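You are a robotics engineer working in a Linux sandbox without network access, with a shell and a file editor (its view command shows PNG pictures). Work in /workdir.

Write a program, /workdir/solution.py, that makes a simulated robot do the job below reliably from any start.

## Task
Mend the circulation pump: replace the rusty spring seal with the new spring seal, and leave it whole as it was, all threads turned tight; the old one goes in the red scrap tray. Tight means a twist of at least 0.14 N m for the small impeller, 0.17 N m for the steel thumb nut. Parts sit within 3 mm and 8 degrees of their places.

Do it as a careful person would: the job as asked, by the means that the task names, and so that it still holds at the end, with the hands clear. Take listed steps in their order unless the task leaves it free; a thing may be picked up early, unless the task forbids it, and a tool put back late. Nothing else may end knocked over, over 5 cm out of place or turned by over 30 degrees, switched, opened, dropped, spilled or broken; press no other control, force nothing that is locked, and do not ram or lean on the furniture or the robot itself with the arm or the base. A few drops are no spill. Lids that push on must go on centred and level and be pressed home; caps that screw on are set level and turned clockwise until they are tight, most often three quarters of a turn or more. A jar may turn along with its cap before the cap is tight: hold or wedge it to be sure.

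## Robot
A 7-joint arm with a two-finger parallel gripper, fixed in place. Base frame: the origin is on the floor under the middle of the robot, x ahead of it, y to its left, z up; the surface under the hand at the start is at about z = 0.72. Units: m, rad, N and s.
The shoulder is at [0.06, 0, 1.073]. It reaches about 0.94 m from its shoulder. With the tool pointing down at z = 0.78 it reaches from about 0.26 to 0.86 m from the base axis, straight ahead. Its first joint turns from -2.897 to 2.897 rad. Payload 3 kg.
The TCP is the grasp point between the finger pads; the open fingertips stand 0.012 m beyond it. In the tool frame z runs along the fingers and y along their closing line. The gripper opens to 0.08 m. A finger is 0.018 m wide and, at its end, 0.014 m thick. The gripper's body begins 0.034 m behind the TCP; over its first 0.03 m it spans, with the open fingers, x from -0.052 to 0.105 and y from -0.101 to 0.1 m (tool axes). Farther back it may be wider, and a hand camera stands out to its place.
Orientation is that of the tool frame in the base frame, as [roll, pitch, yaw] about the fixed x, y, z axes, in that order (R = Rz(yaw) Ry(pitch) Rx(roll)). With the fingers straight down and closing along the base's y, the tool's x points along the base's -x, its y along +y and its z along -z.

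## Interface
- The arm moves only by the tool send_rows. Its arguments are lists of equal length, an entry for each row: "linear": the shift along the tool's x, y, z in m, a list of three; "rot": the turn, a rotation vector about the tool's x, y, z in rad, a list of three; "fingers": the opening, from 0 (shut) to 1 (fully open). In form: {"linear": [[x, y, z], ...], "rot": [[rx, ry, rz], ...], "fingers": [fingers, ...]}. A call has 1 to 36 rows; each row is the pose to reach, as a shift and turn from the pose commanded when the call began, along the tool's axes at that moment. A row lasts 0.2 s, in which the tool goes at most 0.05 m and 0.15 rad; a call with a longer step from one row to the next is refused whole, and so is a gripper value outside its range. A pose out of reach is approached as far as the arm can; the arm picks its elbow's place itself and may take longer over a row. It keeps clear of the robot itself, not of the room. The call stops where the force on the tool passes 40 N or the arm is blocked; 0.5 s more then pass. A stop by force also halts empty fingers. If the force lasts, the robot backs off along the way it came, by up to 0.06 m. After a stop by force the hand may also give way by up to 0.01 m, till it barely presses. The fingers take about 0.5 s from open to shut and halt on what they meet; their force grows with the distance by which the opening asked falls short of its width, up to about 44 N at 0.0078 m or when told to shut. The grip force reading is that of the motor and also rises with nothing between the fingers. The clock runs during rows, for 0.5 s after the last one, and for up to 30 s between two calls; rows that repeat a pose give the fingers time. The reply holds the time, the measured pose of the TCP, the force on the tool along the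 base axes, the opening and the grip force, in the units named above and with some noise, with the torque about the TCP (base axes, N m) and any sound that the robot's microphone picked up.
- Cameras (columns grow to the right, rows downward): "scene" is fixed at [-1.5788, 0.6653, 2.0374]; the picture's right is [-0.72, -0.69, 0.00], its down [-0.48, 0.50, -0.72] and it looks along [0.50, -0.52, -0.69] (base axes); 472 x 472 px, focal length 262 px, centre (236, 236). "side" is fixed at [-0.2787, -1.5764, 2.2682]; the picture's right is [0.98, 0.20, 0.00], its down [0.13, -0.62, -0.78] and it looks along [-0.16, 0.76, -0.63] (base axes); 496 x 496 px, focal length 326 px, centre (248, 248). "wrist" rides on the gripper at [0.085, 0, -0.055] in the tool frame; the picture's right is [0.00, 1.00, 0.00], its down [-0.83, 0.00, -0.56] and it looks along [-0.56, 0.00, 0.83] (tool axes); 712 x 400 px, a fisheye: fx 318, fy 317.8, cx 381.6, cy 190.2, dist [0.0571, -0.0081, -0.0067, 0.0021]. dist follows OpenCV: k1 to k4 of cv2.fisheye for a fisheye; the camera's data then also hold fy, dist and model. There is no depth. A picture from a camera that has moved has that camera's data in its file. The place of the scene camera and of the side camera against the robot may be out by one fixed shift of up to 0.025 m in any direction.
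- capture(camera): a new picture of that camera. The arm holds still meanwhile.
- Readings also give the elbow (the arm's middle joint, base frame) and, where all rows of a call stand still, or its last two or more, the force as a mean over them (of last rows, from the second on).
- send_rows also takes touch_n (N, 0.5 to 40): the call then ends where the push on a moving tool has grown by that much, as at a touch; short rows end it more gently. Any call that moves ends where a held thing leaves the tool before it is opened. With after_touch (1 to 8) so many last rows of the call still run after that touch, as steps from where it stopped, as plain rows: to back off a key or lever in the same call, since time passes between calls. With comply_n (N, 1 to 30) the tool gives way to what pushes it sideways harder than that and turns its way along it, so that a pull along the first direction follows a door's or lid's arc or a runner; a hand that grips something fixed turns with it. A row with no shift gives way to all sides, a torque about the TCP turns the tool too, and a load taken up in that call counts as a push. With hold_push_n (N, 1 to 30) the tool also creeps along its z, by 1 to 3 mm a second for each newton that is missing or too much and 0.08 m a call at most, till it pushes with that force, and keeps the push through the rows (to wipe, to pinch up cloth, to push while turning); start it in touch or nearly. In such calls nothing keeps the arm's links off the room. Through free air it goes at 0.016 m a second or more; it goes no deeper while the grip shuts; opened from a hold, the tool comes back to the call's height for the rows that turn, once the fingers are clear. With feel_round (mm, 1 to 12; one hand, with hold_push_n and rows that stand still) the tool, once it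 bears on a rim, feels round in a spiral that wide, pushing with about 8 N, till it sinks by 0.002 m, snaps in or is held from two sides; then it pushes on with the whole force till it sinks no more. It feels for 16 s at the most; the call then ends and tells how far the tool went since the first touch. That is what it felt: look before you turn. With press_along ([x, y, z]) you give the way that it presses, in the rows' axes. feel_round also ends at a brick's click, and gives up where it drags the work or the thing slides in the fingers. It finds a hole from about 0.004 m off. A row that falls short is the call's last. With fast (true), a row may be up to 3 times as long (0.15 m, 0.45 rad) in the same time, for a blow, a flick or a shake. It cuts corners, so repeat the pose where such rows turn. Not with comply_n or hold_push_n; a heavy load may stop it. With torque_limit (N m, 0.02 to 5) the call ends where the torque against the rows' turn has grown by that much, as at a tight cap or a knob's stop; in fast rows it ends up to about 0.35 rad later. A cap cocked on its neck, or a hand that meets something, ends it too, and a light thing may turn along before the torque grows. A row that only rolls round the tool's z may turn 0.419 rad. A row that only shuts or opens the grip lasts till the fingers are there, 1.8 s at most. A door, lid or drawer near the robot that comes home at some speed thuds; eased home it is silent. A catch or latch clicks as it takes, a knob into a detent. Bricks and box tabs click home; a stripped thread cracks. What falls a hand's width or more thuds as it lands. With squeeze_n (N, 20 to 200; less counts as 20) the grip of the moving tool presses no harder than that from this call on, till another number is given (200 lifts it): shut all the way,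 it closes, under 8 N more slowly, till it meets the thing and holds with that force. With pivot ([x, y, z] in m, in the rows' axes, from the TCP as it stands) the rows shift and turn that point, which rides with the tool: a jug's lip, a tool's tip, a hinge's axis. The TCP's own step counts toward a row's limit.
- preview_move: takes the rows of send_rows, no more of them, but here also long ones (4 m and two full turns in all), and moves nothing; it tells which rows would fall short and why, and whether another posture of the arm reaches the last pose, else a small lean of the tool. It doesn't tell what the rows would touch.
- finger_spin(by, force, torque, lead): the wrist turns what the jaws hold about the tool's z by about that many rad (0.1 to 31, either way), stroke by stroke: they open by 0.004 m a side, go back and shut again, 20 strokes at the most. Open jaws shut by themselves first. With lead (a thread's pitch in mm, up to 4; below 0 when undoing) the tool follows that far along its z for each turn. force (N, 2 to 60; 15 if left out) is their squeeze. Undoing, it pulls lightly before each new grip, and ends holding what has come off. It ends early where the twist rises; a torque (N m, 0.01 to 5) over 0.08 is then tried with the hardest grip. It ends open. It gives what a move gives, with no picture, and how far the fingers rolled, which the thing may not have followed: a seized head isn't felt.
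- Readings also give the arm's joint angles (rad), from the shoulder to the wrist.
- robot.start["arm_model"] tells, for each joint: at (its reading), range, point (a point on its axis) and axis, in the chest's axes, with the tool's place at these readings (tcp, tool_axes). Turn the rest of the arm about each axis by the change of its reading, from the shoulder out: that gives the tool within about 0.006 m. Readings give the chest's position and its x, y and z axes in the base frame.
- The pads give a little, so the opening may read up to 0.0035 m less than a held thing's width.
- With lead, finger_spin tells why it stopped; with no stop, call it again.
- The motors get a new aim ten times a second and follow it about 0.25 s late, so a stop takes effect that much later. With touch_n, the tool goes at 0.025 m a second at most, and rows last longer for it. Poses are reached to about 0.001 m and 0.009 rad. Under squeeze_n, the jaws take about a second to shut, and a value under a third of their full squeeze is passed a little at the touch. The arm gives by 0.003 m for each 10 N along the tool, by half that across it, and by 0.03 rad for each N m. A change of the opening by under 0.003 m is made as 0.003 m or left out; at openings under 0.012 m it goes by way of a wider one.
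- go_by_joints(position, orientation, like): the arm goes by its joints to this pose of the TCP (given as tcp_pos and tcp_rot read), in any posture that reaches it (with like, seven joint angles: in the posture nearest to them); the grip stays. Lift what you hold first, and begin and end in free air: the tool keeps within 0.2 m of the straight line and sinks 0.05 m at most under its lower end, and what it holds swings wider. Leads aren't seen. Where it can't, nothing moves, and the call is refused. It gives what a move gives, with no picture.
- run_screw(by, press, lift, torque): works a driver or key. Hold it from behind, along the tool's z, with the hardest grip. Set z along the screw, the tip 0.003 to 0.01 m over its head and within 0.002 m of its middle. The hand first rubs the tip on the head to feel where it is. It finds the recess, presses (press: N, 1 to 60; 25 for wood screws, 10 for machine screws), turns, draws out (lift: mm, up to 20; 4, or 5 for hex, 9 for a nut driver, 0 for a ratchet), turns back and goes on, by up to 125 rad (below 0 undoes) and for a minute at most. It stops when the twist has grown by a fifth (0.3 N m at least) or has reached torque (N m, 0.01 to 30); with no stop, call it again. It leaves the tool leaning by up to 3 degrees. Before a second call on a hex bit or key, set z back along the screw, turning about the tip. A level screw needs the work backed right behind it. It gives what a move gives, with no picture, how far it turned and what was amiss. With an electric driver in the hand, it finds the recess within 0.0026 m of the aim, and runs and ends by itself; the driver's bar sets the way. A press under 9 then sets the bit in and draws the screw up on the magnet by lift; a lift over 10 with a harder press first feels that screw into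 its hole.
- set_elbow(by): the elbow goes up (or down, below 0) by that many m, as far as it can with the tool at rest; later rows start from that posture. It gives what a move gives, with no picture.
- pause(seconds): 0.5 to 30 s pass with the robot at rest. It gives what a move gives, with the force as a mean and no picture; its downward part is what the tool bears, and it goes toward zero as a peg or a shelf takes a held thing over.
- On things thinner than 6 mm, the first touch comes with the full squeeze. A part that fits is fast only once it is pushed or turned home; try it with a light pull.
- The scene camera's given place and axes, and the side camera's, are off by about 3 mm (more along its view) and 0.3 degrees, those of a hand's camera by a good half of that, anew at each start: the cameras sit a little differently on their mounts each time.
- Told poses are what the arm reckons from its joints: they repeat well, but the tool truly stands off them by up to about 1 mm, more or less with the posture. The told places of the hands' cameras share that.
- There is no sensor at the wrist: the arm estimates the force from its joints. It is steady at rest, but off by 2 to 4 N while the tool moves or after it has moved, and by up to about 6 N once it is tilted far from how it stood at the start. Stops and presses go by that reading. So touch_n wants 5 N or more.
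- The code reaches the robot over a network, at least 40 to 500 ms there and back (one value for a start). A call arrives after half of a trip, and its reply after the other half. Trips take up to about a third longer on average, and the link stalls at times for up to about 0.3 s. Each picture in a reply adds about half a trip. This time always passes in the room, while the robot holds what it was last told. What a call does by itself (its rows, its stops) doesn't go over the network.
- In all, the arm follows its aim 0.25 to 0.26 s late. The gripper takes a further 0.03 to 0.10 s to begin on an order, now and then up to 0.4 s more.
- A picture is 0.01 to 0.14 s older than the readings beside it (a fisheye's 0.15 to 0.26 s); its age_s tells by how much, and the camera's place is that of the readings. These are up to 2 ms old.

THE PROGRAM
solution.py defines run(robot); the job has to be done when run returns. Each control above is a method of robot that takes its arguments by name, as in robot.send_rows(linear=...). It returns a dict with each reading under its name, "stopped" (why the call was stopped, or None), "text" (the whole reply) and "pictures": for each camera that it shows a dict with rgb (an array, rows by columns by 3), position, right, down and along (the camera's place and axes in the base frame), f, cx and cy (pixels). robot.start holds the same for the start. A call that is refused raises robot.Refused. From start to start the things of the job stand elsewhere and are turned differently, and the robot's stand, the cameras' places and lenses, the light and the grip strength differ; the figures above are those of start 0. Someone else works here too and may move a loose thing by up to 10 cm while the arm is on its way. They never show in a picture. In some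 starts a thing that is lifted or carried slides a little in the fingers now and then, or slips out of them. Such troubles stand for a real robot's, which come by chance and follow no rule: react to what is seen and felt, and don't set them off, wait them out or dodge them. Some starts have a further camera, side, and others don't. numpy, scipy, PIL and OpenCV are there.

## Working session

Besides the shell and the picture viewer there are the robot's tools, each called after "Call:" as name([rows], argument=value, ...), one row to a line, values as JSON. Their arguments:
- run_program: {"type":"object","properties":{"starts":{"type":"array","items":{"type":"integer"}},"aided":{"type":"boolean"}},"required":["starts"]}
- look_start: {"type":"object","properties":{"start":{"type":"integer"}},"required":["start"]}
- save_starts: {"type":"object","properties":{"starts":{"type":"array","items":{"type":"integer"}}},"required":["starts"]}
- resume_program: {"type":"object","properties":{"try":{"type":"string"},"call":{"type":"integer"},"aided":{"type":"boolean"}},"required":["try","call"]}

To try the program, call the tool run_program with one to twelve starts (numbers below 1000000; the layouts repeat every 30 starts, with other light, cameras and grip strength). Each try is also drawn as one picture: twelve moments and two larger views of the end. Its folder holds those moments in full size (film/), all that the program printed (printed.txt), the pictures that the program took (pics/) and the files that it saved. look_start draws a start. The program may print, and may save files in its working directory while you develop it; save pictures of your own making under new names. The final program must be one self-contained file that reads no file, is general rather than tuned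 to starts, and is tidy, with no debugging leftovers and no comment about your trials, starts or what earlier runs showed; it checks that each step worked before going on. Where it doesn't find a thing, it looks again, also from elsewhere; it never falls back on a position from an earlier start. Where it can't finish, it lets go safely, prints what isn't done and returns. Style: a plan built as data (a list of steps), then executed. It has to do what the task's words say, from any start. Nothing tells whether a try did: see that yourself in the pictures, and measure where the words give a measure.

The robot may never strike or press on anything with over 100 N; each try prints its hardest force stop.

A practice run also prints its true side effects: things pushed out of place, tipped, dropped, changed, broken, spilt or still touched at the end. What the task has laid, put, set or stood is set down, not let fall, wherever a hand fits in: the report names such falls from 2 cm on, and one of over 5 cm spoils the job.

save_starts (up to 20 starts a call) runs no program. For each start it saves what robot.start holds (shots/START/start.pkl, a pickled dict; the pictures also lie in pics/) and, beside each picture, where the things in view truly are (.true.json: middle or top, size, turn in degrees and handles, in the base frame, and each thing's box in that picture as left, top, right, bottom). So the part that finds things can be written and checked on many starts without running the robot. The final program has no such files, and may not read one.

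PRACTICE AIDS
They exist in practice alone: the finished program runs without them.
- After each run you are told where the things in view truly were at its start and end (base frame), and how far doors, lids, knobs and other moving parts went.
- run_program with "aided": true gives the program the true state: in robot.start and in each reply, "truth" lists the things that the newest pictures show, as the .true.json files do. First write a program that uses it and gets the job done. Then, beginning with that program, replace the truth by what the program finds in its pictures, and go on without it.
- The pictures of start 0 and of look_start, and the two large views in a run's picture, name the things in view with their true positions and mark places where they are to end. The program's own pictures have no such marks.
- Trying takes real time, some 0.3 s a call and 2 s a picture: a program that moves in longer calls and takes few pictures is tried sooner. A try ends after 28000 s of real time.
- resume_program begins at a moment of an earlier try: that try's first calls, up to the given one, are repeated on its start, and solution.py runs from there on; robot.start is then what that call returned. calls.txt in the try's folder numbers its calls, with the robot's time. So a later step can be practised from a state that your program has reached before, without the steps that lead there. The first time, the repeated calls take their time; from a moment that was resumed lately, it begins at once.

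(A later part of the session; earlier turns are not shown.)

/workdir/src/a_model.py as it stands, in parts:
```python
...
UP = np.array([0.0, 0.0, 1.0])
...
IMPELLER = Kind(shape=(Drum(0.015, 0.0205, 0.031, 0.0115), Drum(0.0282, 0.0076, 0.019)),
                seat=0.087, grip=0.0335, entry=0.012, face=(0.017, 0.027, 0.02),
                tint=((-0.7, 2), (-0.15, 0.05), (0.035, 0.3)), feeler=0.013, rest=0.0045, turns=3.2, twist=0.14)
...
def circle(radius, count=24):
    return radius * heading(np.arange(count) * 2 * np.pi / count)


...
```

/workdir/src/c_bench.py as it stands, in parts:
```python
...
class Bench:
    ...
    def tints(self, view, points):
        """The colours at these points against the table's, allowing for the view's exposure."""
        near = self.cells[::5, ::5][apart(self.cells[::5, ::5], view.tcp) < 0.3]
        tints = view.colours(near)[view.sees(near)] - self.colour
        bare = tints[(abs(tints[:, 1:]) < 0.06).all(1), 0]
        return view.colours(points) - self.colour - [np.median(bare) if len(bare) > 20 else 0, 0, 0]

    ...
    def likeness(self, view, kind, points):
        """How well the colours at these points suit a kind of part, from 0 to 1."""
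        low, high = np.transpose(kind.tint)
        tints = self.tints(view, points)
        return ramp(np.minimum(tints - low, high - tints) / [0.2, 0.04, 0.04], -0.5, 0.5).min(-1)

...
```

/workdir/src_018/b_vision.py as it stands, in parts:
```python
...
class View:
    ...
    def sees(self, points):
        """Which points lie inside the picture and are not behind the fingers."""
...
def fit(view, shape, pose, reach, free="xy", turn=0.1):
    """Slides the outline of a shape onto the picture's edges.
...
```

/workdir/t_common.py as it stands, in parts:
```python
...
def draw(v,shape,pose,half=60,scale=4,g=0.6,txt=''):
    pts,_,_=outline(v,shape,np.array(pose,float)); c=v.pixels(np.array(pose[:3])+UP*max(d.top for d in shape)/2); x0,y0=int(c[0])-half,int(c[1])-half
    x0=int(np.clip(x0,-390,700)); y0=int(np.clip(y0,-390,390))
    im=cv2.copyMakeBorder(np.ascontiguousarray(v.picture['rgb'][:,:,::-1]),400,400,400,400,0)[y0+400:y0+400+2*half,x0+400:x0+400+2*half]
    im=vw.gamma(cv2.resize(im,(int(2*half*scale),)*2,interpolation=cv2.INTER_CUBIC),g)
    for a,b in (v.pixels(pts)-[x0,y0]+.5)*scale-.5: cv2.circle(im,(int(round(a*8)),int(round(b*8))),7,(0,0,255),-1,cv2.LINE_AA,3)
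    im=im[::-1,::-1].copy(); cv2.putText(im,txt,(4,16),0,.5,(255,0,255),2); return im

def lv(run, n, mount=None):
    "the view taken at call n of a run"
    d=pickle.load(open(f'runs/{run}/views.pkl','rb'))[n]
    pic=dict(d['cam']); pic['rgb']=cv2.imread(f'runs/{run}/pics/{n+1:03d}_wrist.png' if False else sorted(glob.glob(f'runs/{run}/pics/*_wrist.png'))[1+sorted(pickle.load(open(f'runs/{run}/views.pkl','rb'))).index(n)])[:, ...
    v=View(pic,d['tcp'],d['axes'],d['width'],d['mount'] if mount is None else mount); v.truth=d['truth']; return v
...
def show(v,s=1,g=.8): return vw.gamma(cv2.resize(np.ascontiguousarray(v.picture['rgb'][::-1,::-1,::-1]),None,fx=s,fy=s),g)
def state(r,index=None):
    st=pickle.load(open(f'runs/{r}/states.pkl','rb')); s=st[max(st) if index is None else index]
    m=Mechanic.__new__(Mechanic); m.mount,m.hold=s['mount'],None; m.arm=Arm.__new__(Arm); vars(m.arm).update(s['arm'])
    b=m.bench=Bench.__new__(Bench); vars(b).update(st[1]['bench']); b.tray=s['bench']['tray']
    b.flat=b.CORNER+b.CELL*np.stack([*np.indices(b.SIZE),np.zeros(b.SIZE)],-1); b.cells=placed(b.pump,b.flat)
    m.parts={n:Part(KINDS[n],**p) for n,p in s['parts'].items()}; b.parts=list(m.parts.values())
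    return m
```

```bash
cd /workdir && sed -n 271,520p src/e_mechanic.py; cat src/f_plan.py; cat dev_wrap.py; cat t_common.py
```

```text
            self.take_off(part)
        elif not self.hold:
            try:
                self.pick_up(part)
            except Cramped:
                if part is housing or housing.fitted or apart(housing.pose, part.pose) > 0.19:
                    raise
                self.pick_up(housing)
                self.put_aside()
                self.pick_up(part)

    # ------------------------------------------------------------ at the pump

    def reach_round(self, part, way=0):
        """Puts the open fingers round a fitted part, with the wrist wound up for a turn that way."""
        arm, kind = self.arm, part.kind
        tcp = part.pose[:3] + kind.grip * UP
        yaw = arm.yaw_for(tcp, -way * arm.SWING) if way else part.home[3]
        self.travel(tcp + 0.022 * UP, yaw, 0.0, kind.opening)
        arm.settle(tcp + 0.022 * UP)
        if arm.lower(tcp[2], slow=0.0) and arm.tcp[2] > tcp[2] + 0.002:
            raise Setback("something is in the way of the fingers")

    def feel_top(self, part):
        """Presses the fingertips on a part's place. Gives how far its top stands over where it belongs."""
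        arm, kind = self.arm, part.kind
        tcp = part.home[:3] + (kind.height + FINGERTIP) * UP
        above = tcp + (kind.rest + 0.016) * UP
        self.travel(above, arm.yaw if kind.turns else part.home[3], 0.0, kind.feeler)
        arm.settle(above)
        arm.lower(tcp[2] - 0.004 - 0.0004 * kind.push, kind.push, slow=kind.rest + 0.014)
        height = arm.tcp[2] - tcp[2]
        part.pose = part.home + [0, 0, max(height, 0), 0]
        arm.rise(above[2])
        return height

    def unscrew(self, part):
        """Turns a part until a light pull lifts it off its thread."""
        arm, kind = self.arm, part.kind
        rise = kind.rest * arm.SWING / (np.pi * kind.turns)
        top = part.home[2] + kind.rest
        self.reach_round(part, -1)
        for _ in range(int(2 * kind.rest / rise) + 3):
            step = np.clip(top - part.pose[2], 0, rise)
            if top - part.pose[2] > 1.3 * rise:
                arm.stroke(-1, step, kind.width - 0.008, kind.opening)
                part.pose = part.pose + [0, 0, step, 0]
                continue
            arm.stroke(-1, step, kind.width - 0.008)
            part.pose, z = part.pose + [0, 0, step, 0], arm.aim[2]
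            if not self.grip(part):
                raise Setback("the fingers have lost a threaded part")
            if not arm.rise(z + 0.007, step=0.0012, touch_n=7):
                return
            arm.rise(z)
            self.let_go()
            part.pose[:2] = part.home[:2]
            arm.roll(arm.SWING - arm.wrist)
        raise Setback("a thread does not come undone")

    def offer(self, part):
        """Lowers the held part onto its stud, shaft or seat until it rests there."""
        arm, kind, hold = self.arm, part.kind, self.hold
        above = part.home[:3] + (kind.entry + 0.012) * UP

        def hand():
            yaw = arm.yaw_for(above, -arm.SWING) if kind.turns else part.home[3] - kind.keyed * hold.turn
            return above - tool_axes(yaw) @ hold.offset, yaw

        def height():
            return self.held_pose()[2] - part.home[2] - kind.rest

        self.travel(*hand())
        if not self.recheck_hold():
            return False
        arm.settle(*hand())
        arm.lower(arm.aim[2] - height() - 0.005, 7.0, slow=0.022)
        if height() > 0.002:
            self.recheck_hold()
        if height() > 0.002:
            arm.send([(0, 0, 0, 0, 0, 0, arm.opening)] * 3, hold_push_n=8, feel_round=4)
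            arm.lower(arm.aim[2] - height() - 0.005, 7.0)
        return height() < 0.002

    def mount_part(self, part):
        """Fetches a loose part and brings it onto its place, still held."""
        for _ in range(5):
            self.take(part)
            if self.hold.tilt == 0 and self.hold.seen is not None and self.offer(part):
                return
            self.put_aside()
        raise Setback("a part does not go onto its place")

    # ------------------------------------------------------------ steps of the plan

    def survey(self):
        """Measures the pump, the camera's mounting and the table, and finds the tray and the new seal."""
        arm, self.bench = self.arm, None
        pump, first = self.find_pump()
        views = [self.look_from(placed(pump, [-0.08, 0.16, 0.38]), pump[3]), first]
        views += [self.look_from(placed(pump, [0, 0, 0.21]), pump[3] + turn, 0.0) for turn in (1.57, 0, -1.57)]
        pump, self.mount, misses = calibrate(views, pump)
        if (misses < 2.5).sum() < 8:
            raise Setback("the pump's nuts are not seen clearly")
        top = NUT.seat + NUT.height + FINGERTIP
        arm.move(placed(pump, [*STUDS[0], top + 0.03]), opening=0.0)
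        if not arm.lower(pump[2] + top - 0.012):
            raise Setback("no nut is felt where it is seen")
        pump[2] = arm.tcp[2] - top
        arm.move(arm.aim + 0.04 * UP, opening=NUT.opening)
        pump, self.mount, _ = calibrate(views, pump)

        bench = self.bench = Bench(pump, views)
        places = dict(zip(NUTS, STUDS))
        for name, kind in KINDS.items():
            home = np.array([*placed(pump, [*places.get(name, (0, 0)), kind.seat]), pump[3]])
            self.parts[name] = Part(kind, home) if kind is NEW_SEAL else Part(kind, home, home.copy())
        bench.parts, seal, housing = list(self.parts.values()), self.parts["new seal"], self.parts["housing"]
        seal.fitted = False
        if not any(bench.find_tray(view) for view in views[:2]):
            self.search_tray()
        if not any(bench.find(view, seal, view.tcp, 0.3) for view in views):
            self.search(seal)
        feet, costs = bench.free_spots(housing, arm.shoulder)
        housing.spot = feet[np.argmin(costs)] if len(feet) else None

    def take_off(self, part):
        """Unscrews or lifts a part off the pump."""
        arm, kind = self.arm, part.kind
        if not part.fitted:
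            return
        if kind.turns:
            self.unscrew(part)
        else:
            self.reach_round(part)
            if not self.grip(part):
                raise Setback("a part is not where it belongs")
        z = arm.aim[2]
        if arm.rise(part.home[2] + kind.grip + kind.entry + 0.008, step=0.004, touch_n=30):
            arm.rise(z, step=0.004)
            self.let_go()
            raise Setback("a part does not come off")
        part.fitted = False

    def park(self, part):
        """Stands a part on the table, out of the way."""
        if self.hold or part.fitted or part.pose is None or part.pose[2] > self.bench.level + 0.02:
            self.take(part)
            self.put_aside()

    def scrap(self, part):
        """Stands a part in the red tray, unless it is seen to be there."""
        for _ in range(4):
            if not self.hold and not part.fitted:
                self.search_tray()
                if not self.bench.find(self.view, part, self.bench.tray, 0.2):
                    self.search(part, part.pose)
                if self.bench.in_tray(part.pose[:3], -0.01):
                    return
            self.take(part)
            self.set_down(self.tray_spots)
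        raise Setback("the part is not in the tray")

    def put_on(self, part):
        """Puts a part in its place, and presses or screws it home."""
        arm, kind = self.arm, part.kind
        if not part.fitted:
            self.mount_part(part)
            if kind.turns:
                arm.rise(arm.aim[2] - 0.0007)
                arm.stroke(1, -0.0007, arm.opening)
            else:
                arm.lower(part.home[2] + self.hold.offset[2] - 0.003 - 0.0004 * kind.push, kind.push, slow=0.03)
            self.let_go()
            part.fitted, part.pose = True, np.array([*part.home[:2], part.pose[2], part.home[3]])
        elif kind.turns:
            self.reach_round(part, 1)
        if kind.turns:
            self.run_down(part)
        if abs(self.feel_top(part)) > 0.0018:
            self.take_off(part)
            raise Setback("a part does not go home")

    def run_down(self, part):
        """Spins a part down its thread with a light grip, which slips once it is home."""
        arm, kind = self.arm, part.kind
        drop = kind.rest * arm.SWING / (np.pi * kind.turns)
        arm.roll(-arm.SWING - arm.wrist)
        arm.move(part.pose[:3] + kind.grip * UP)
        for _ in range(int(np.ceil(kind.rest / drop))):
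            step = np.clip(part.pose[2] - part.home[2], 0, drop)
            arm.stroke(1, -step, kind.width - 0.005, kind.opening)
            part.pose = part.pose - [0, 0, step, 0]

    def resists(self, part):
        """Tells whether a threaded part holds against more than the twist that counts as tight."""
        arm = self.arm
        arm.roll(0.1)
        arm.set_fingers(0.0)
        tight = arm.roll(0.3, 0.03, torque_limit=part.kind.twist + 0.05)
        arm.set_fingers(part.kind.opening)
        return tight

    def tighten(self, part):
        """Turns a part with the hardest grip, which slips on it once it is tight, and tries it twice."""
        self.reach_round(part, 1)
        for _ in range(4):
            for _ in range(2):
                self.arm.stroke(1, 0.0, 0.0, part.kind.opening)
            if self.resists(part) and self.resists(part):
                return
            self.arm.roll(-self.arm.SWING - self.arm.wrist)
        raise Setback("a thread does not come tight")

    def withdraw(self):
        """Lifts the hand clear, and checks that the pump is whole."""
        pump = self.bench.pump
        view = self.look_from(placed(pump, [0, 0, 0.25]), pump[3])
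        if any(fit(view, NUT.shape, self.parts[nut].home, 0.002)[1] < 0.25 for nut in NUTS):
            raise Setback("the pump does not look whole")

    # ------------------------------------------------------------ carrying out

    def perform(self, step):
        """Does a step, again after a setback. Gives the last setback if it never works out."""
        slipped = False
        for _ in range(5):
            try:
                if slipped and self.hold:
                    self.note_slip()
                step.skill(self, *([self.parts[step.part]] if step.part else []))
                return None
            except (Setback, self.robot.Refused) as error:
                setback, slipped = error, isinstance(error, Slipped)
                print(f"{step}: {setback}")
        return setback

    def give_up(self):
        """Sets down what is in the hand and lifts the hand clear."""
        try:
            if self.hold:
                self.put_aside()
            self.arm.rise(max(self.arm.aim[2], TABLE_GUESS + 0.25))
        except (Setback, self.robot.Refused) as setback:
            print(f"The hand cannot be cleared: {setback}")


# ---------------------------------------------------------------- the plan

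class Step(NamedTuple):
    skill: object
    part: str = ""

    def __str__(self):
        return f"{self.skill.__name__.replace('_', ' ')} {self.part}".strip()


PLAN = [
    Step(Mechanic.survey),
    *(Step(skill, part) for part in (*NUTS, "housing", "wear ring", "impeller")
      for skill in (Mechanic.take_off, Mechanic.park)),
    Step(Mechanic.take_off, "rusty seal"),
    Step(Mechanic.scrap, "rusty seal"),
    Step(Mechanic.put_on, "new seal"),
    Step(Mechanic.put_on, "impeller"),
    Step(Mechanic.tighten, "impeller"),
    Step(Mechanic.put_on, "wear ring"),
    Step(Mechanic.put_on, "housing"),
    *(Step(Mechanic.put_on, nut) for nut in NUTS),
    *(Step(Mechanic.tighten, nut) for nut in NUTS),
    Step(Mechanic.scrap, "rusty seal"),
    Step(Mechanic.withdraw),
]


def run(robot):
    mechanic = Mechanic(robot)
    for index, step in enumerate(PLAN):
        setback = mechanic.perform(step)
        if setback:
            mechanic.give_up()
            print("Not done:", "; ".join(map(str, PLAN[index:])))
            return
    print("The pump is mended, and the rusty seal is in the scrap tray.")


# ================================================================ development only
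import pickle as _pickle, functools as _ft, time as _time, traceback as _tb, os as _os
_LOG = open("log.txt", "w")
_S = dict(n=0, t=0.0, depth=0, truth=None, m=None, views={})
def _log(s):
    _LOG.write(f"{_S['n']:4d} {_S['t']:6.1f} " + "  " * _S["depth"] + s + "\n"); _LOG.flush()
def _mm(a): return str(np.round(np.asarray(a, float) * 1000, 1).tolist()).replace(" ", "")
def _name(part):
    return next((k for k, v in _S["m"].parts.items() if v is part), "?")
_TN = {"nut": "nut", "housing": "housing", "wear ring": "wear", "impeller": "impeller", "rusty seal": "rusty", "new seal": "new"}
def _true(part, near):
    if not _S["truth"] or near is None: return ""
    key = next(v for k, v in _TN.items() if k in _name(part))
    c = [t for t in _S["truth"] if key in t["name"] and "centre" in t]
    if not c: return " (no truth)"
    t = min(c, key=lambda t: np.linalg.norm(np.array(t["centre"][:2]) - near[:2]))
    p = np.array([*t["centre"][:2], t["foot_top_z"][0]]); y = ""
    if key == "housing":
        p += 0.0035 * heading(np.radians(t["yaw"] + 90)); y = f" dyaw {np.degrees(wrap(near[3] - np.radians(t['yaw'] + 90))):.1f}"
    return f" est-true {_mm(near[:3] - p)} tilt {t['tilt']} yaw {t['yaw']}{y}"
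class _Proxy:
    def __init__(s, r): s._r = r; s.start = r.start; s.Refused = r.Refused
    def __getattr__(s, name):
        def call(**kw):
            try: rep = getattr(s._r, name)(**kw)
            except s.Refused as e:
                _S["n"] += 1; _log(f"!! REFUSED {name} {e}"); raise
            _S["n"] += 1
            if name == "capture":
                _S["truth"] = rep.get("truth"); a = _S["m"].arm
                _S["views"][_S["n"]] = dict(tcp=a.tcp, axes=a.axes, width=a.width, mount=_S["m"].mount, truth=rep.get("truth"), cam={k: v for k, v in rep["pictures"]["wrist"].items() if k != "rgb"})
                _pickle.dump(_S["views"], open("views.pkl", "wb")); _log("picture")
            else:
                _S["t"] = rep["time_s"]; o = {k: v for k, v in kw.items() if k not in ("linear", "rot", "fingers")}
                extra = [l for l in rep["text"].split("\n") if "reach" in l or "felt" in l or "feel" in l]
                _log(f". {len(kw.get('linear', []))}r d{_mm(kw['linear'][-1]) if 'linear' in kw else ''} rz{kw['rot'][-1][2] if 'rot' in kw else 0:.2f} f{kw['fingers'][-1] * 80 if 'fingers' in kw else 0:.0f} {o or ''} -> {_mm(rep['tcp_pos'])} w{rep['width'] * 1000:.1f} g{rep['grip_force']:.0f} F{np.round(rep['wrist_force']).astype(int).tolist()} Tz{rep['ft_torque'][2]:.2f} J7 {rep['joint angles'][6] + .785:.2f}"
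                     + (f" STOP {rep['stopped'][:70]}" if rep["stopped"] else "") + (f" HEARD {rep['heard']}" if rep.get("heard") else "") + (f" {extra}" if extra and not rep["stopped"] or "feel_round" in kw else ""))
            return rep
        return call
def _wrap(cls, name):
    f = getattr(cls, name)
    @_ft.wraps(f)
    def g(self, *a, **k):
        part = next((x for x in a if isinstance(x, Part)), None) or (getattr(self, "hold", None) and self.hold.part)
        _log(f"> {name} {_name(part) if part else ''}"); _S["depth"] += 1
        try: r = f(self, *a, **k)
        except Exception as e:
            _S["depth"] -= 1; _log(f"!! {name}: {type(e).__name__} {e}"); raise
        _S["depth"] -= 1; m = _S["m"]; s = ""
        if name == "choose_hand": s = f"uv {_mm(local(m.bench.pump, r[0]))} yaw {np.degrees(wrap(r[2] - m.bench.pump[3])):.0f} tilt {np.degrees(r[3]):.0f}"
        elif name in ("note_hold", "recheck_hold"): s = f"{r} offset {_mm(m.hold.offset)} seen {_mm(m.hold.seen) if m.hold.seen is not None else None} turn {np.degrees(wrap(m.hold.turn)):.1f}" + _true(part, m.held_pose())
        elif name == "feel_top": s = f"{r * 1000:.1f} mm"
        elif name == "review": s = "; ".join(f"{_name(p)} {_mm(local(m.bench.pump, p.pose[:3]))}" + _true(p, p.pose) for p in r)
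        elif name == "search": s = _mm(local(m.bench.pump, part.pose[:3])) + _true(part, part.pose)
        elif name == "offer": s = f"{r} h {_mm(m.held_pose()[:3] - part.home[:3])}"
        elif name == "survey":
            s = f"pump {_mm(m.bench.pump[:3])} {np.degrees(m.bench.pump[3]):.1f} mount {_mm(m.mount)} span {_mm(m.bench.span)} tray {_mm(local(m.bench.pump, m.bench.tray[:3]))} seal {_mm(local(m.bench.pump, m.parts['new seal'].pose[:3]))} housing spot {_mm(local(m.bench.pump, m.parts['housing'].spot))}"
        elif r is not None and not isinstance(r, tuple): s = str(r)
        if s: _log(f"< {name} {s}")
        return r
    setattr(cls, name, g)
_steps = [(s.skill.__name__, s.part) for s in PLAN]
for _n in ("survey find_pump search search_tray choose_hand note_hold recheck_hold note_slip pick_up set_down feel_top unscrew offer "
           "take_off park scrap put_on run_down resists tighten withdraw give_up").split(): _wrap(Mechanic, _n)
_wrap(Bench, "review")
PLAN = [Step(getattr(Mechanic, n), p) for n, p in _steps]
_KN = {k: v for k, v in globals().items() if isinstance(v, Kind)}
def _save(m, index):
    if m.bench is None or m.hold: return
    b = {k: v for k, v in vars(m.bench).items() if k not in ("parts", "flat", "cells", "backdrop", "rim_gap")}
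    b["backdrop"], b["rim_gap"] = np.float32(m.bench.backdrop), np.float32(m.bench.rim_gap)
    st = dict(index=index, call=_S["n"], mount=m.mount, arm={k: v for k, v in vars(m.arm).items() if k != "robot"}, bench=b if index <= 1 else {"tray": m.bench.tray},
              parts={n: dict(home=p.home, pose=p.pose, fitted=p.fitted, spot=p.spot) for n, p in m.parts.items()})
    _S.setdefault("states", {})[index] = _pickle.loads(_pickle.dumps(st)); _pickle.dump(_S["states"], open("states.pkl", "wb"))
def _load(robot, folder, index):
    states = _pickle.load(open(f"/workdir/runs/{folder}/states.pkl", "rb")); st = states[index]
    m = Mechanic.__new__(Mechanic); m.robot, m.mount, m.hold = robot, st["mount"], None
    m.arm = Arm.__new__(Arm); vars(m.arm).update(st["arm"], robot=robot)
    b = m.bench = Bench.__new__(Bench); vars(b).update(states[1]["bench"]); b.tray = st["bench"]["tray"]
    b.flat = b.CORNER + b.CELL * np.stack([*np.indices(b.SIZE), np.zeros(b.SIZE)], -1); b.cells = placed(b.pump, b.flat)
    m.parts = {n: Part(KINDS[n], **p) for n, p in st["parts"].items()}; b.parts = list(m.parts.values())
    m.view = type("V", (), dict(tcp=np.zeros(3)))
    _S["n"] = st["call"]; _S["states"] = {k: v for k, v in states.items() if k <= index}
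    return m
def run(robot):
    robot = _Proxy(robot); first = RESUME[1] if RESUME else 0
    m = _S["m"] = _load(robot, *RESUME) if RESUME else Mechanic(robot)
    try:
        if EXPERIMENT: return EXPERIMENT(m)
        for index, step in list(enumerate(PLAN))[first:LAST]:
            _log(f"==== {index} {step}"); _save(m, index)
            setback = m.perform(step)
            if setback:
                m.give_up(); print("Not done from", index, step); return
        _save(m, index + 1); print(f"done, {_S['t']:.0f} s, cpu {_time.process_time():.0f}")
    except Exception:
        print(_tb.format_exc()[-1500:])
import glob, pickle, numpy as np, cv2, time
import vw
src=''.join(open(f).read() for f in sorted(glob.glob('src/[a-y]_*.py')))
exec(compile(src,'main','exec'),globals())
def mk(p, mount=np.zeros(6)):
    if isinstance(p,str): p=vw.load(p)
    v=View(p,np.array(p['tcp_pos']),Rotation.from_euler('xyz',p['tcp_rot']).as_matrix(),p.get('width',0.08),np.array(mount)); v.truth=p.get('truth'); return v
def draw(v,shape,pose,half=60,scale=4,g=0.6,txt=''):
    pts,_,_=outline(v,shape,np.array(pose,float)); c=v.pixels(np.array(pose[:3])+UP*max(d.top for d in shape)/2); x0,y0=int(c[0])-half,int(c[1])-half
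    x0=int(np.clip(x0,-390,700)); y0=int(np.clip(y0,-390,390))
    im=cv2.copyMakeBorder(np.ascontiguousarray(v.picture['rgb'][:,:,::-1]),400,400,400,400,0)[y0+400:y0+400+2*half,x0+400:x0+400+2*half]
    im=vw.gamma(cv2.resize(im,(int(2*half*scale),)*2,interpolation=cv2.INTER_CUBIC),g)
    for a,b in (v.pixels(pts)-[x0,y0]+.5)*scale-.5: cv2.circle(im,(int(round(a*8)),int(round(b*8))),7,(0,0,255),-1,cv2.LINE_AA,3)
    im=im[::-1,::-1].copy(); cv2.putText(im,txt,(4,16),0,.5,(255,0,255),2); return im

def lv(run, n, mount=None):
    "the view taken at call n of a run"
    d=pickle.load(open(f'runs/{run}/views.pkl','rb'))[n]
    pic=dict(d['cam']); pic['rgb']=cv2.imread(f'runs/{run}/pics/{n+1:03d}_wrist.png' if False else sorted(glob.glob(f'runs/{run}/pics/*_wrist.png'))[1+sorted(pickle.load(open(f'runs/{run}/views.pkl','rb'))).index(n)])[:,:,::-1]
    v=View(pic,d['tcp'],d['axes'],d['width'],d['mount'] if mount is None else mount); v.truth=d['truth']; return v
def calls(run): return sorted(pickle.load(open(f'runs/{run}/views.pkl','rb')))
def show(v,s=1,g=.8): return vw.gamma(cv2.resize(np.ascontiguousarray(v.picture['rgb'][::-1,::-1,::-1]),None,fx=s,fy=s),g)
def state(r,index=None):
    st=pickle.load(open(f'runs/{r}/states.pkl','rb')); s=st[max(st) if index is None else index]
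    m=Mechanic.__new__(Mechanic); m.mount,m.hold=s['mount'],None; m.arm=Arm.__new__(Arm); vars(m.arm).update(s['arm'])
    b=m.bench=Bench.__new__(Bench); vars(b).update(st[1]['bench']); b.tray=s['bench']['tray']
    b.flat=b.CORNER+b.CELL*np.stack([*np.indices(b.SIZE),np.zeros(b.SIZE)],-1); b.cells=placed(b.pump,b.flat)
    m.parts={n:Part(KINDS[n],**p) for n,p in s['parts'].items()}; b.parts=list(m.parts.values())
    return m
```

```bash
cd /workdir && grep -n "====" runs/022_start23/log.txt; awk '/==== 16/,0' runs/022_start23/log.txt | cut -c1-220 | head -150
```

```text
1:   0    0.0 ==== 0 survey
20:  15   24.2 ==== 1 take off left nut
38:  30   83.4 ==== 2 park left nut
58:  40   96.8 ==== 3 take off right nut
80:  59  165.1 ==== 4 park right nut
100:  69  179.9 ==== 5 take off rear nut
120:  86  244.4 ==== 6 park rear nut
141:  96  260.3 ==== 7 take off housing
169: 117  296.9 ==== 8 park housing
190: 127  310.8 ==== 9 take off wear ring
199: 134  320.9 ==== 10 park wear ring
220: 144  336.9 ==== 11 take off impeller
235: 156  372.0 ==== 12 park impeller
254: 165  385.4 ==== 13 take off rusty seal
263: 172  399.8 ==== 14 scrap rusty seal
299: 188  422.7 ==== 15 put on new seal
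340: 212  462.2 ==== 16 put on impeller
 212  462.2 ==== 16 put on impeller
 212  462.2 > put_on impeller
 212  462.2   > pick_up impeller
 212  462.2     > choose_hand impeller
 212  462.2     < choose_hand uv [45.9,-128.4,0.0] yaw 72 tilt 0
 213  465.5     . 12r d[-45.8,-128.3,5.9] rz-1.26 f40  -> [644.4,362.7,846.2] w40.3 g0 F[0, 3, -2] Tz-0.08 J7 -0.41
 214  466.5     . 2r d[-0.1,0.1,31.4] rz0.00 f40  -> [644.4,363.0,815.1] w40.3 g0 F[0, 1, -4] Tz0.02 J7 -0.40
 215  466.5     picture
 215  466.5     > review 
 215  466.5     < review right nut [-51.9,-128.3,0.0] est-true [1.6,-0.3,1.4] tilt 0 yaw -58.0; impeller [45.1,-128.8,0.0] est-true [1.5,-1.0,1.4] tilt 0 yaw -56.0
 215  466.5     > choose_hand impeller
 215  466.5     < choose_hand uv [45.1,-128.8,0.0] yaw 72 tilt 0
 216  468.2     . 2r d[0.5,0.8,0.1] rz-0.00 f40  -> [643.9,362.6,814.6] w40.3 g0 F[1, 1, -4] Tz0.00 J7 -0.40
 217  471.2     . 12r d[-0.0,0.0,51.9] rz-0.00 f40 {'touch_n': 6.0} -> [643.9,362.5,762.8] w40.3 g0 F[1, 1, -1] Tz0.08 J7 -0.38
 218  473.2     . 7r d[0.0,0.0,8.0] rz0.00 f40 {'touch_n': 6.0} -> [643.8,362.6,754.7] w40.3 g0 F[-1, 1, 0] Tz0.03 J7 -0.38
 219  474.2     . 1r d[0.0,0.0,0.0] rz0.00 f22  -> [643.9,362.6,754.8] w22.3 g0 F[-1, 1, 0] Tz0.03 J7 -0.38
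 220  475.2     . 1r d[0.0,0.0,0.0] rz0.00 f40  -> [643.8,362.6,754.8] w40.3 g0 F[-1, 1, 0] Tz0.02 J7 -0.38
 221  476.4     . 3r d[-0.0,-0.0,-60.0] rz0.00 f40  -> [643.7,362.3,814.5] w40.3 g0 F[0, 2, -1] Tz-0.07 J7 -0.40
 222  476.4     picture
 222  476.4     > review 
 222  476.4     < review right nut [-51.9,-127.8,0.0] est-true [1.3,0.0,1.4] tilt 0 yaw -58.0; impeller [120.5,-154.9,0.0] est-true [0.1,-0.0,1.4] tilt 0 yaw -56.0
 222  476.4     > choose_hand impeller
 222  476.4     < choose_hand uv [120.5,-154.9,0.0] yaw 72 tilt 0
 223  478.4     . 2r d[-0.0,0.0,-8.6] rz-0.00 f40  -> [643.7,362.5,823.7] w40.3 g0 F[1, 1, -2] Tz-0.13 J7 -0.40
 224  479.6     . 3r d[1.7,-79.4,0.1] rz-0.00 f40  -> [714.9,397.2,822.6] w40.3 g0 F[3, 1, -2] Tz-0.02 J7 -0.50
 225  480.6     . 2r d[0.1,-0.0,8.3] rz-0.00 f40  -> [715.1,397.0,815.0] w40.3 g0 F[0, 1, -1] Tz0.00 J7 -0.50
 226  480.6     picture
 226  480.6     > review 
 226  480.6     < review right nut [-51.7,-128.3,0.0] est-true [1.7,-0.2,1.4] tilt 0 yaw -58.0; impeller [120.7,-155.4,0.0] est-true [0.7,-0.2,1.4] tilt 0 yaw -56.0
 226  480.6     > choose_hand impeller
 226  480.6     < choose_hand uv [120.7,-155.4,0.0] yaw 72 tilt 0
 227  482.3     . 2r d[0.4,-0.4,0.0] rz-0.00 f40  -> [715.1,396.9,815.1] w40.3 g0 F[0, 1, -1] Tz0.00 J7 -0.50
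 228  485.3     . 12r d[0.0,-0.0,52.1] rz-0.00 f40 {'touch_n': 6.0} -> [716.2,396.5,762.6] w40.3 g0 F[0, 2, 0] Tz-0.11 J7 -0.51
 229  487.3     . 7r d[0.0,0.0,8.0] rz0.00 f40 {'touch_n': 6.0} -> [715.8,397.1,755.0] w40.3 g0 F[0, 1, 0] Tz-0.13 J7 -0.51
 230  488.3     . 1r d[0.0,0.0,0.0] rz0.00 f22  -> [715.8,397.0,754.8] w29.2 g32 F[0, 1, 0] Tz-0.12 J7 -0.51
 230  488.3     > note_hold impeller
 231  488.3       picture
 231  488.3     < note_hold False offset [0.1,0.0,33.4] seen None turn -117.1 est-true [0.8,-0.1,1.4] tilt 0 yaw -56.0
 232  489.5     . 1r d[0.0,0.0,0.0] rz0.00 f40  -> [715.8,397.0,754.8] w40.0 g0 F[0, 1, 0] Tz-0.12 J7 -0.51
 233  490.7     . 3r d[-0.0,-0.0,-60.0] rz0.00 f40  -> [715.4,396.7,814.3] w40.0 g0 F[3, 1, -2] Tz-0.04 J7 -0.51
 234  490.7     picture
 234  490.7     > review 
 234  490.7     < review right nut [-51.9,-127.9,0.0] est-true [1.3,-0.1,1.4] tilt 0 yaw -58.0; impeller [121.1,-155.3,0.0] est-true [0.9,0.2,1.4] tilt 0 yaw -56.0
 234  490.7     > choose_hand impeller
 234  490.7     < choose_hand uv [121.1,-155.3,0.0] yaw 72 tilt 0
 235  492.4     . 2r d[-0.2,-0.5,-0.2] rz-0.00 f40  -> [716.0,397.3,814.9] w40.0 g0 F[2, 1, -1] Tz-0.10 J7 -0.51
 236  495.4     . 12r d[0.0,-0.0,52.0] rz-0.00 f40 {'touch_n': 6.0} -> [716.2,397.0,763.0] w40.0 g0 F[1, 2, 0] Tz-0.06 J7 -0.51
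 237  497.4     . 7r d[0.0,0.0,8.0] rz-0.00 f40 {'touch_n': 6.0} -> [716.2,397.2,755.0] w40.0 g0 F[0, 0, 0] Tz-0.07 J7 -0.51
 238  498.9     . 1r d[0.0,0.0,0.0] rz0.00 f22  -> [716.2,397.2,755.0] w29.2 g32 F[0, 0, 0] Tz-0.07 J7 -0.51
 238  498.9     > note_hold impeller
 239  498.9       picture
 239  498.9     < note_hold False offset [-0.1,0.0,33.6] seen None turn -117.1 est-true [0.1,0.3,1.4] tilt 1 yaw -55.0
 240  500.1     . 1r d[0.0,0.0,0.0] rz0.00 f40  -> [716.2,397.2,755.1] w40.0 g0 F[0, 0, 0] Tz-0.07 J7 -0.51
 241  501.3     . 3r d[-0.0,-0.0,-60.0] rz-0.00 f40  -> [716.5,396.9,815.2] w40.0 g0 F[1, 1, 0] Tz-0.05 J7 -0.50
 242  501.3     picture
 242  501.3     > review 
 242  501.3     < review right nut [-51.7,-128.1,0.0] est-true [1.6,-0.1,1.4] tilt 0 yaw -58.0; impeller [121.9,-155.6,0.0] est-true [0.7,0.5,1.4] tilt 0 yaw -55.0
 242  501.3     > choose_hand impeller
 242  501.3     < choose_hand uv [121.9,-155.6,0.0] yaw 72 tilt 0
 243  503.0     . 2r d[-0.0,-0.7,0.1] rz-0.00 f40  -> [716.7,398.1,815.0] w40.0 g0 F[1, 2, 1] Tz-0.04 J7 -0.50
 244  506.0     . 12r d[0.0,-0.0,52.0] rz-0.00 f40 {'touch_n': 6.0} -> [716.4,397.6,762.9] w40.0 g0 F[1, 1, 0] Tz-0.08 J7 -0.50
 245  508.0     . 7r d[0.0,0.0,8.0] rz-0.00 f40 {'touch_n': 6.0} -> [717.1,397.5,755.1] w40.0 g0 F[0, 0, 1] Tz-0.05 J7 -0.51
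 246  509.5     . 1r d[0.0,0.0,0.0] rz0.00 f22  -> [717.1,397.5,755.0] w29.2 g32 F[0, 0, 1] Tz-0.05 J7 -0.51
 246  509.5     > note_hold impeller
 247  509.5       picture
 247  509.5     < note_hold False offset [-0.2,0.0,33.6] seen None turn -117.1 est-true [1.0,-0.4,1.4] tilt 0 yaw -55.0
 248  510.5     . 1r d[0.0,0.0,0.0] rz0.00 f40  -> [717.1,397.5,755.0] w40.0 g0 F[0, 0, 1] Tz-0.06 J7 -0.51
 249  511.7     . 3r d[-0.0,-0.0,-60.0] rz0.00 f40  -> [716.6,397.9,815.3] w40.0 g0 F[1, 1, -2] Tz0.08 J7 -0.50
 250  511.7     picture
 250  511.7     > review 
 250  511.7     < review right nut [-51.9,-128.4,0.0] est-true [1.7,-0.4,1.4] tilt 0 yaw -58.0; impeller [122.5,-156.2,0.0] est-true [1.5,-0.5,1.4] tilt 0 yaw -55.0
 250  511.7     > choose_hand impeller
 250  511.7     < choose_hand uv [122.5,-156.2,0.0] yaw 72 tilt 0
 251  513.4     . 2r d[0.6,-0.6,0.1] rz-0.00 f40  -> [717.1,397.5,814.6] w40.0 g0 F[0, 2, -1] Tz0.11 J7 -0.51
 252  516.4     . 12r d[0.0,-0.0,51.9] rz-0.00 f40 {'touch_n': 6.0} -> [717.7,397.5,762.9] w40.0 g0 F[0, 1, -1] Tz-0.01 J7 -0.51
 253  518.4     . 7r d[0.0,0.0,8.0] rz0.00 f40 {'touch_n': 6.0} -> [717.5,397.2,754.8] w40.0 g0 F[0, 2, -1] Tz0.02 J7 -0.51
 254  519.4     . 1r d[0.0,0.0,0.0] rz0.00 f22  -> [717.5,397.2,754.7] w29.2 g32 F[0, 2, -1] Tz0.01 J7 -0.51
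 254  519.4     > note_hold impeller
 255  519.4       picture
 255  519.4     < note_hold False offset [-0.2,-0.0,33.3] seen None turn -117.1 est-true [0.4,-0.6,1.4] tilt 0 yaw -55.0
 256  520.4     . 1r d[0.0,0.0,0.0] rz0.00 f40  -> [717.5,397.2,754.7] w40.0 g0 F[0, 2, -1] Tz0.02 J7 -0.51
 257  521.6     . 3r d[-0.0,-0.0,-60.0] rz0.00 f40  -> [717.4,397.2,814.5] w40.0 g0 F[3, 2, -1] Tz-0.02 J7 -0.51
 258  521.6     picture
 258  521.6     > review 
 258  521.6     < review right nut [-51.8,-128.3,0.0] est-true [1.7,-0.2,1.4] tilt 0 yaw -58.0; impeller [122.7,-156.0,0.0] est-true [0.5,-0.2,1.4] tilt 0 yaw -55.0
 258  521.6     > choose_hand impeller
 258  521.6     < choose_hand uv [122.7,-156.0,0.0] yaw 72 tilt 0
 259  523.2     . 2r d[-0.3,-0.3,-0.1] rz-0.00 f40  -> [717.4,397.4,814.4] w40.0 g0 F[2, 2, -1] Tz-0.02 J7 -0.51
 260  526.2     . 12r d[0.0,-0.0,51.8] rz-0.00 f40 {'touch_n': 6.0} -> [717.9,397.8,763.6] w40.0 g0 F[0, 2, 1] Tz-0.05 J7 -0.51
 261  528.2     . 7r d[0.0,0.0,8.0] rz0.00 f40 {'touch_n': 6.0} -> [717.7,397.7,755.0] w40.0 g0 F[0, 3, 0] Tz0.05 J7 -0.51
 262  529.2     . 1r d[0.0,0.0,0.0] rz0.00 f22  -> [717.7,397.7,755.1] w29.2 g31 F[0, 3, 0] Tz0.06 J7 -0.52
 262  529.2     > note_hold impeller
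 263  529.2       picture
 263  529.2     < note_hold False offset [-0.1,0.0,33.7] seen None turn -117.1 est-true [0.6,-0.2,1.4] tilt 0 yaw -55.0
 264  530.4     . 1r d[0.0,0.0,0.0] rz0.00 f40  -> [717.7,397.7,755.1] w40.0 g0 F[0, 3, 0] Tz0.06 J7 -0.52
 265  531.6     . 3r d[-0.0,-0.0,-60.0] rz0.00 f40  -> [718.3,397.6,815.5] w40.0 g0 F[1, 3, -1] Tz-0.20 J7 -0.50
 266  531.6     picture
 266  531.6     > review 
 266  531.6     < review right nut [-51.9,-127.8,0.0] est-true [1.3,-0.0,1.4] tilt 0 yaw -58.0; impeller [123.4,-156.0,0.0] est-true [1.0,0.3,1.4] tilt 0 yaw -55.0
 266  531.6     > choose_hand impeller
 266  531.6     < choose_hand uv [123.4,-156.0,0.0] yaw 72 tilt 0
 267  533.3     . 2r d[-0.5,-0.5,0.2] rz-0.00 f40  -> [718.1,397.8,815.3] w40.0 g0 F[1, 3, -1] Tz-0.19 J7 -0.50
 268  536.3     . 12r d[0.0,-0.0,52.1] rz-0.00 f40 {'touch_n': 6.0} -> [718.5,398.3,762.6] w40.0 g0 F[2, 2, -1] Tz-0.13 J7 -0.51
 269  538.3     . 7r d[0.0,0.0,8.0] rz0.00 f40 {'touch_n': 6.0} -> [718.2,398.3,755.0] w40.0 g0 F[1, 2, 0] Tz-0.10 J7 -0.51
 270  539.8     . 1r d[0.0,0.0,0.0] rz0.00 f22  -> [718.2,398.3,754.9] w29.2 g32 F[1, 2, 0] Tz-0.09 J7 -0.51
 270  539.8     > note_hold impeller
 271  539.8       picture
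 271  539.8     < note_hold False offset [-0.1,0.0,33.5] seen None turn -117.1 est-true [0.1,0.4,1.4] tilt 1 yaw -55.0
 272  540.8     . 1r d[0.0,0.0,0.0] rz0.00 f40  -> [718.2,398.3,754.9] w40.0 g0 F[1, 3, 0] Tz-0.09 J7 -0.51
 273  542.0     . 3r d[-0.0,-0.0,-60.0] rz0.00 f40  -> [718.3,398.3,815.2] w40.0 g0 F[1, 1, 0] Tz-0.01 J7 -0.51
 274  542.0     picture
 274  542.0     > review 
 274  542.0     < review right nut [-52.2,-128.3,0.0] est-true [1.4,-0.6,1.4] tilt 0 yaw -58.0; impeller [123.8,-156.5,0.0] est-true [0.7,0.2,1.4] tilt 0 yaw -55.0
 274  542.0     > choose_hand impeller
 274  542.0     < choose_hand uv [123.8,-156.5,0.0] yaw 72 tilt 0
 275  543.6     . 2r d[0.3,-0.5,0.1] rz-0.00 f40  -> [718.3,398.3,815.0] w40.0 g0 F[1, 1, 0] Tz-0.02 J7 -0.51
 276  546.6     . 12r d[0.0,-0.0,52.0] rz-0.00 f40 {'touch_n': 6.0} -> [718.8,398.3,763.1] w40.0 g0 F[0, 1, 0] Tz0.07 J7 -0.51
 277  548.6     . 7r d[0.0,0.0,8.0] rz0.00 f40 {'touch_n': 6.0} -> [718.6,398.3,755.3] w40.0 g0 F[0, 1, 1] Tz0.06 J7 -0.51
 278  550.1     . 1r d[0.0,0.0,0.0] rz0.00 f22  -> [718.6,398.3,755.2] w29.2 g32 F[0, 1, 1] Tz0.06 J7 -0.51
 278  550.1     > note_hold impeller
 279  550.1       picture
 279  550.1     < note_hold False offset [0.1,-0.0,33.8] seen None turn -117.1 est-true [0.6,-0.8,1.4] tilt 0 yaw -55.0
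 280  551.3     . 1r d[0.0,0.0,0.0] rz0.00 f40  -> [718.6,398.2,755.2] w40.0 g0 F[0, 1, 1] Tz0.06 J7 -0.51
 281  552.5     . 3r d[-0.0,-0.0,-60.0] rz0.00 f40  -> [718.5,398.1,815.2] w40.0 g0 F[4, 1, -1] Tz-0.25 J7 -0.51
 282  552.5     picture
 282  552.5     > review 
 282  552.5     < review right nut [-51.8,-128.2,0.0] est-true [1.6,-0.2,1.4] tilt 0 yaw -58.0; impeller [124.2,-156.5,0.0] est-true [0.8,-0.5,1.4] tilt 0 yaw -55.0
 282  552.5     > choose_hand impeller
 282  552.5     < choose_hand uv [124.2,-156.5,0.0] yaw 72 tilt 0
 283  554.2     . 2r d[-0.1,-0.4,0.1] rz-0.00 f40  -> [719.0,398.7,814.9] w40.0 g0 F[4, 0, -1] Tz-0.30 J7 -0.51
 284  557.2     . 12r d[0.0,-0.0,52.0] rz-0.00 f40 {'touch_n': 6.0} -> [719.0,398.4,762.5] w40.0 g0 F[0, 2, 0] Tz-0.03 J7 -0.51
 285  559.2     . 7r d[0.0,0.0,8.0] rz0.00 f40 {'touch_n': 6.0} -> [719.1,398.8,754.7] w40.0 g0 F[0, 2, -1] Tz-0.06 J7 -0.52
 286  560.2     . 1r d[0.0,0.0,0.0] rz0.00 f22  -> [719.1,398.8,754.6] w29.2 g31 F[0, 3, -1] Tz-0.05 J7 -0.52
 286  560.2     > note_hold impeller
 287  560.2       picture
 287  560.2     < note_hold False offset [0.2,0.0,33.2] seen None turn -117.1 est-true [1.2,-0.4,1.4] tilt 0 yaw -55.0
 288  561.4     . 1r d[0.0,0.0,0.0] rz0.00 f40  -> [719.1,398.8,754.6] w40.0 g0 F[0, 3, -1] Tz-0.06 J7 -0.52
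 289  562.7     . 3r d[-0.0,-0.0,-60.0] rz0.00 f40  -> [719.0,398.6,815.0] w40.0 g0 F[2, 1, -1] Tz0.00 J7 -0.51
 290  562.7     picture
 290  562.7     > review 
 290  562.7     < review right nut [-51.4,-128.3,0.0] est-true [1.9,0.0,1.4] tilt 0 yaw -58.0; impeller [124.6,-156.7,0.0] est-true [1.3,-0.3,1.4] tilt 0 yaw -55.0
 290  562.7     > choose_hand impeller
 290  562.7     < choose_hand uv [124.6,-156.7,0.0] yaw 72 tilt 0
 291  564.4     . 2r d[0.1,-0.4,0.0] rz-0.00 f40  -> [718.9,398.6,814.6] w40.0 g0 F[2, 1, -1] Tz-0.04 J7 -0.51
 292  567.4     . 12r d[0.0,-0.0,51.9] rz-0.00 f40 {'touch_n': 6.0} -> [719.3,398.6,762.4] w40.0 g0 F[1, 2, 0] Tz-0.12 J7 -0.52
 293  569.4     . 7r d[0.0,0.0,8.0] rz0.00 f40 {'touch_n': 6.0} -> [719.2,398.7,755.3] w40.0 g0 F[2, 2, 0] Tz-0.09 J7 -0.52
 294  570.4     . 1r d[0.0,0.0,0.0] rz0.00 f22  -> [719.2,398.6,755.2] w29.2 g32 F[2, 2, 0] Tz-0.09 J7 -0.52
 294  570.4     > note_hold impeller
 295  570.4       picture
 295  570.4     < note_hold False offset [0.0,-0.0,33.8] seen None turn -117.1 est-true [1.2,-0.4,1.4] tilt 0 yaw -55.0
```

```bash
cd /workdir && cat > t16.py <<'E'
from t_common import *
run='022_start23'
m=state(run,16)
ims=[]
for n in (226,231,239):
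    v=lv(run,n); ims.append(show(v))
    pose=np.array([*(v.tcp+v.axes@[0,0,.0335]),0])
    if n>226:
        p,e=fit(v,IMPELLER.shape,pose,0.005)
        face=p[:3]+circle(0.022)+0.02*UP
        print(n,(p-pose)*1000,e,m.bench.likeness(v,IMPELLER,face).mean(), v.sees(face).mean())
        print(np.round(m.bench.tints(v,face),2))
        ims.append(cv2.resize(draw(v,IMPELLER.shape,p,half=100,scale=2),(712,400)) if False else cv2.copyMakeBorder(draw(v,IMPELLER.shape,p,half=100,scale=2),0,0,0,312,0))
cv2.imwrite('v/a.png',np.vstack([np.hstack(ims[:2]),np.hstack(ims[2:4])]))
E
python3 t16.py
```

```text
231 [ 0.         -0.33333333  0.          0.        ] 0.7320968368595535 0.36860628922780353 0.625
[[-0.77 -0.02  0.08]
 [-1.2  -0.03  0.09]
 [-1.18 -0.02  0.1 ]
 [-1.14 -0.03  0.1 ]
 [-1.24 -0.03  0.11]
 [-0.37 -0.03  0.11]
 [-0.85 -0.03  0.09]
 [-1.02 -0.01  0.05]
 [-1.05 -0.01  0.04]
 [-1.06 -0.02  0.03]
 [-1.07 -0.01  0.05]
 [-1.1  -0.03  0.09]
 [-1.15 -0.03  0.09]
 [-1.15 -0.04  0.09]
 [-1.27 -0.03  0.09]
 [-1.06 -0.03  0.08]
 [-0.66 -0.01  0.07]
 [-0.5  -0.01  0.07]
 [-0.44 -0.02  0.07]
 [-0.43 -0.01  0.06]
 [-0.44 -0.02  0.06]
 [-0.41 -0.01  0.06]
 [-0.43 -0.02  0.06]
 [-0.5  -0.02  0.06]]
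239 [ 0.  -0.2  0.   0. ] 0.718986066079825 0.36739830176035565 0.625
[[-0.78 -0.02  0.07]
 [-1.2  -0.02  0.09]
 [-1.2  -0.03  0.09]
 [-1.15 -0.03  0.1 ]
 [-1.27 -0.04  0.1 ]
 [-0.33 -0.03  0.12]
 [-0.86 -0.02  0.08]
 [-1.03 -0.01  0.03]
 [-1.08 -0.01  0.02]
 [-1.08 -0.01  0.03]
 [-1.03 -0.02  0.05]
 [-1.08 -0.02  0.08]
 [-1.17 -0.03  0.08]
 [-1.16 -0.03  0.09]
 [-1.28 -0.02  0.08]
 [-1.08 -0.02  0.09]
 [-0.65 -0.02  0.07]
 [-0.51 -0.02  0.07]
 [-0.46 -0.01  0.06]
 [-0.46 -0.02  0.07]
 [-0.46 -0.02  0.06]
 [-0.44 -0.02  0.06]
 [-0.46 -0.02  0.06]
 [-0.5  -0.02  0.06]]
```

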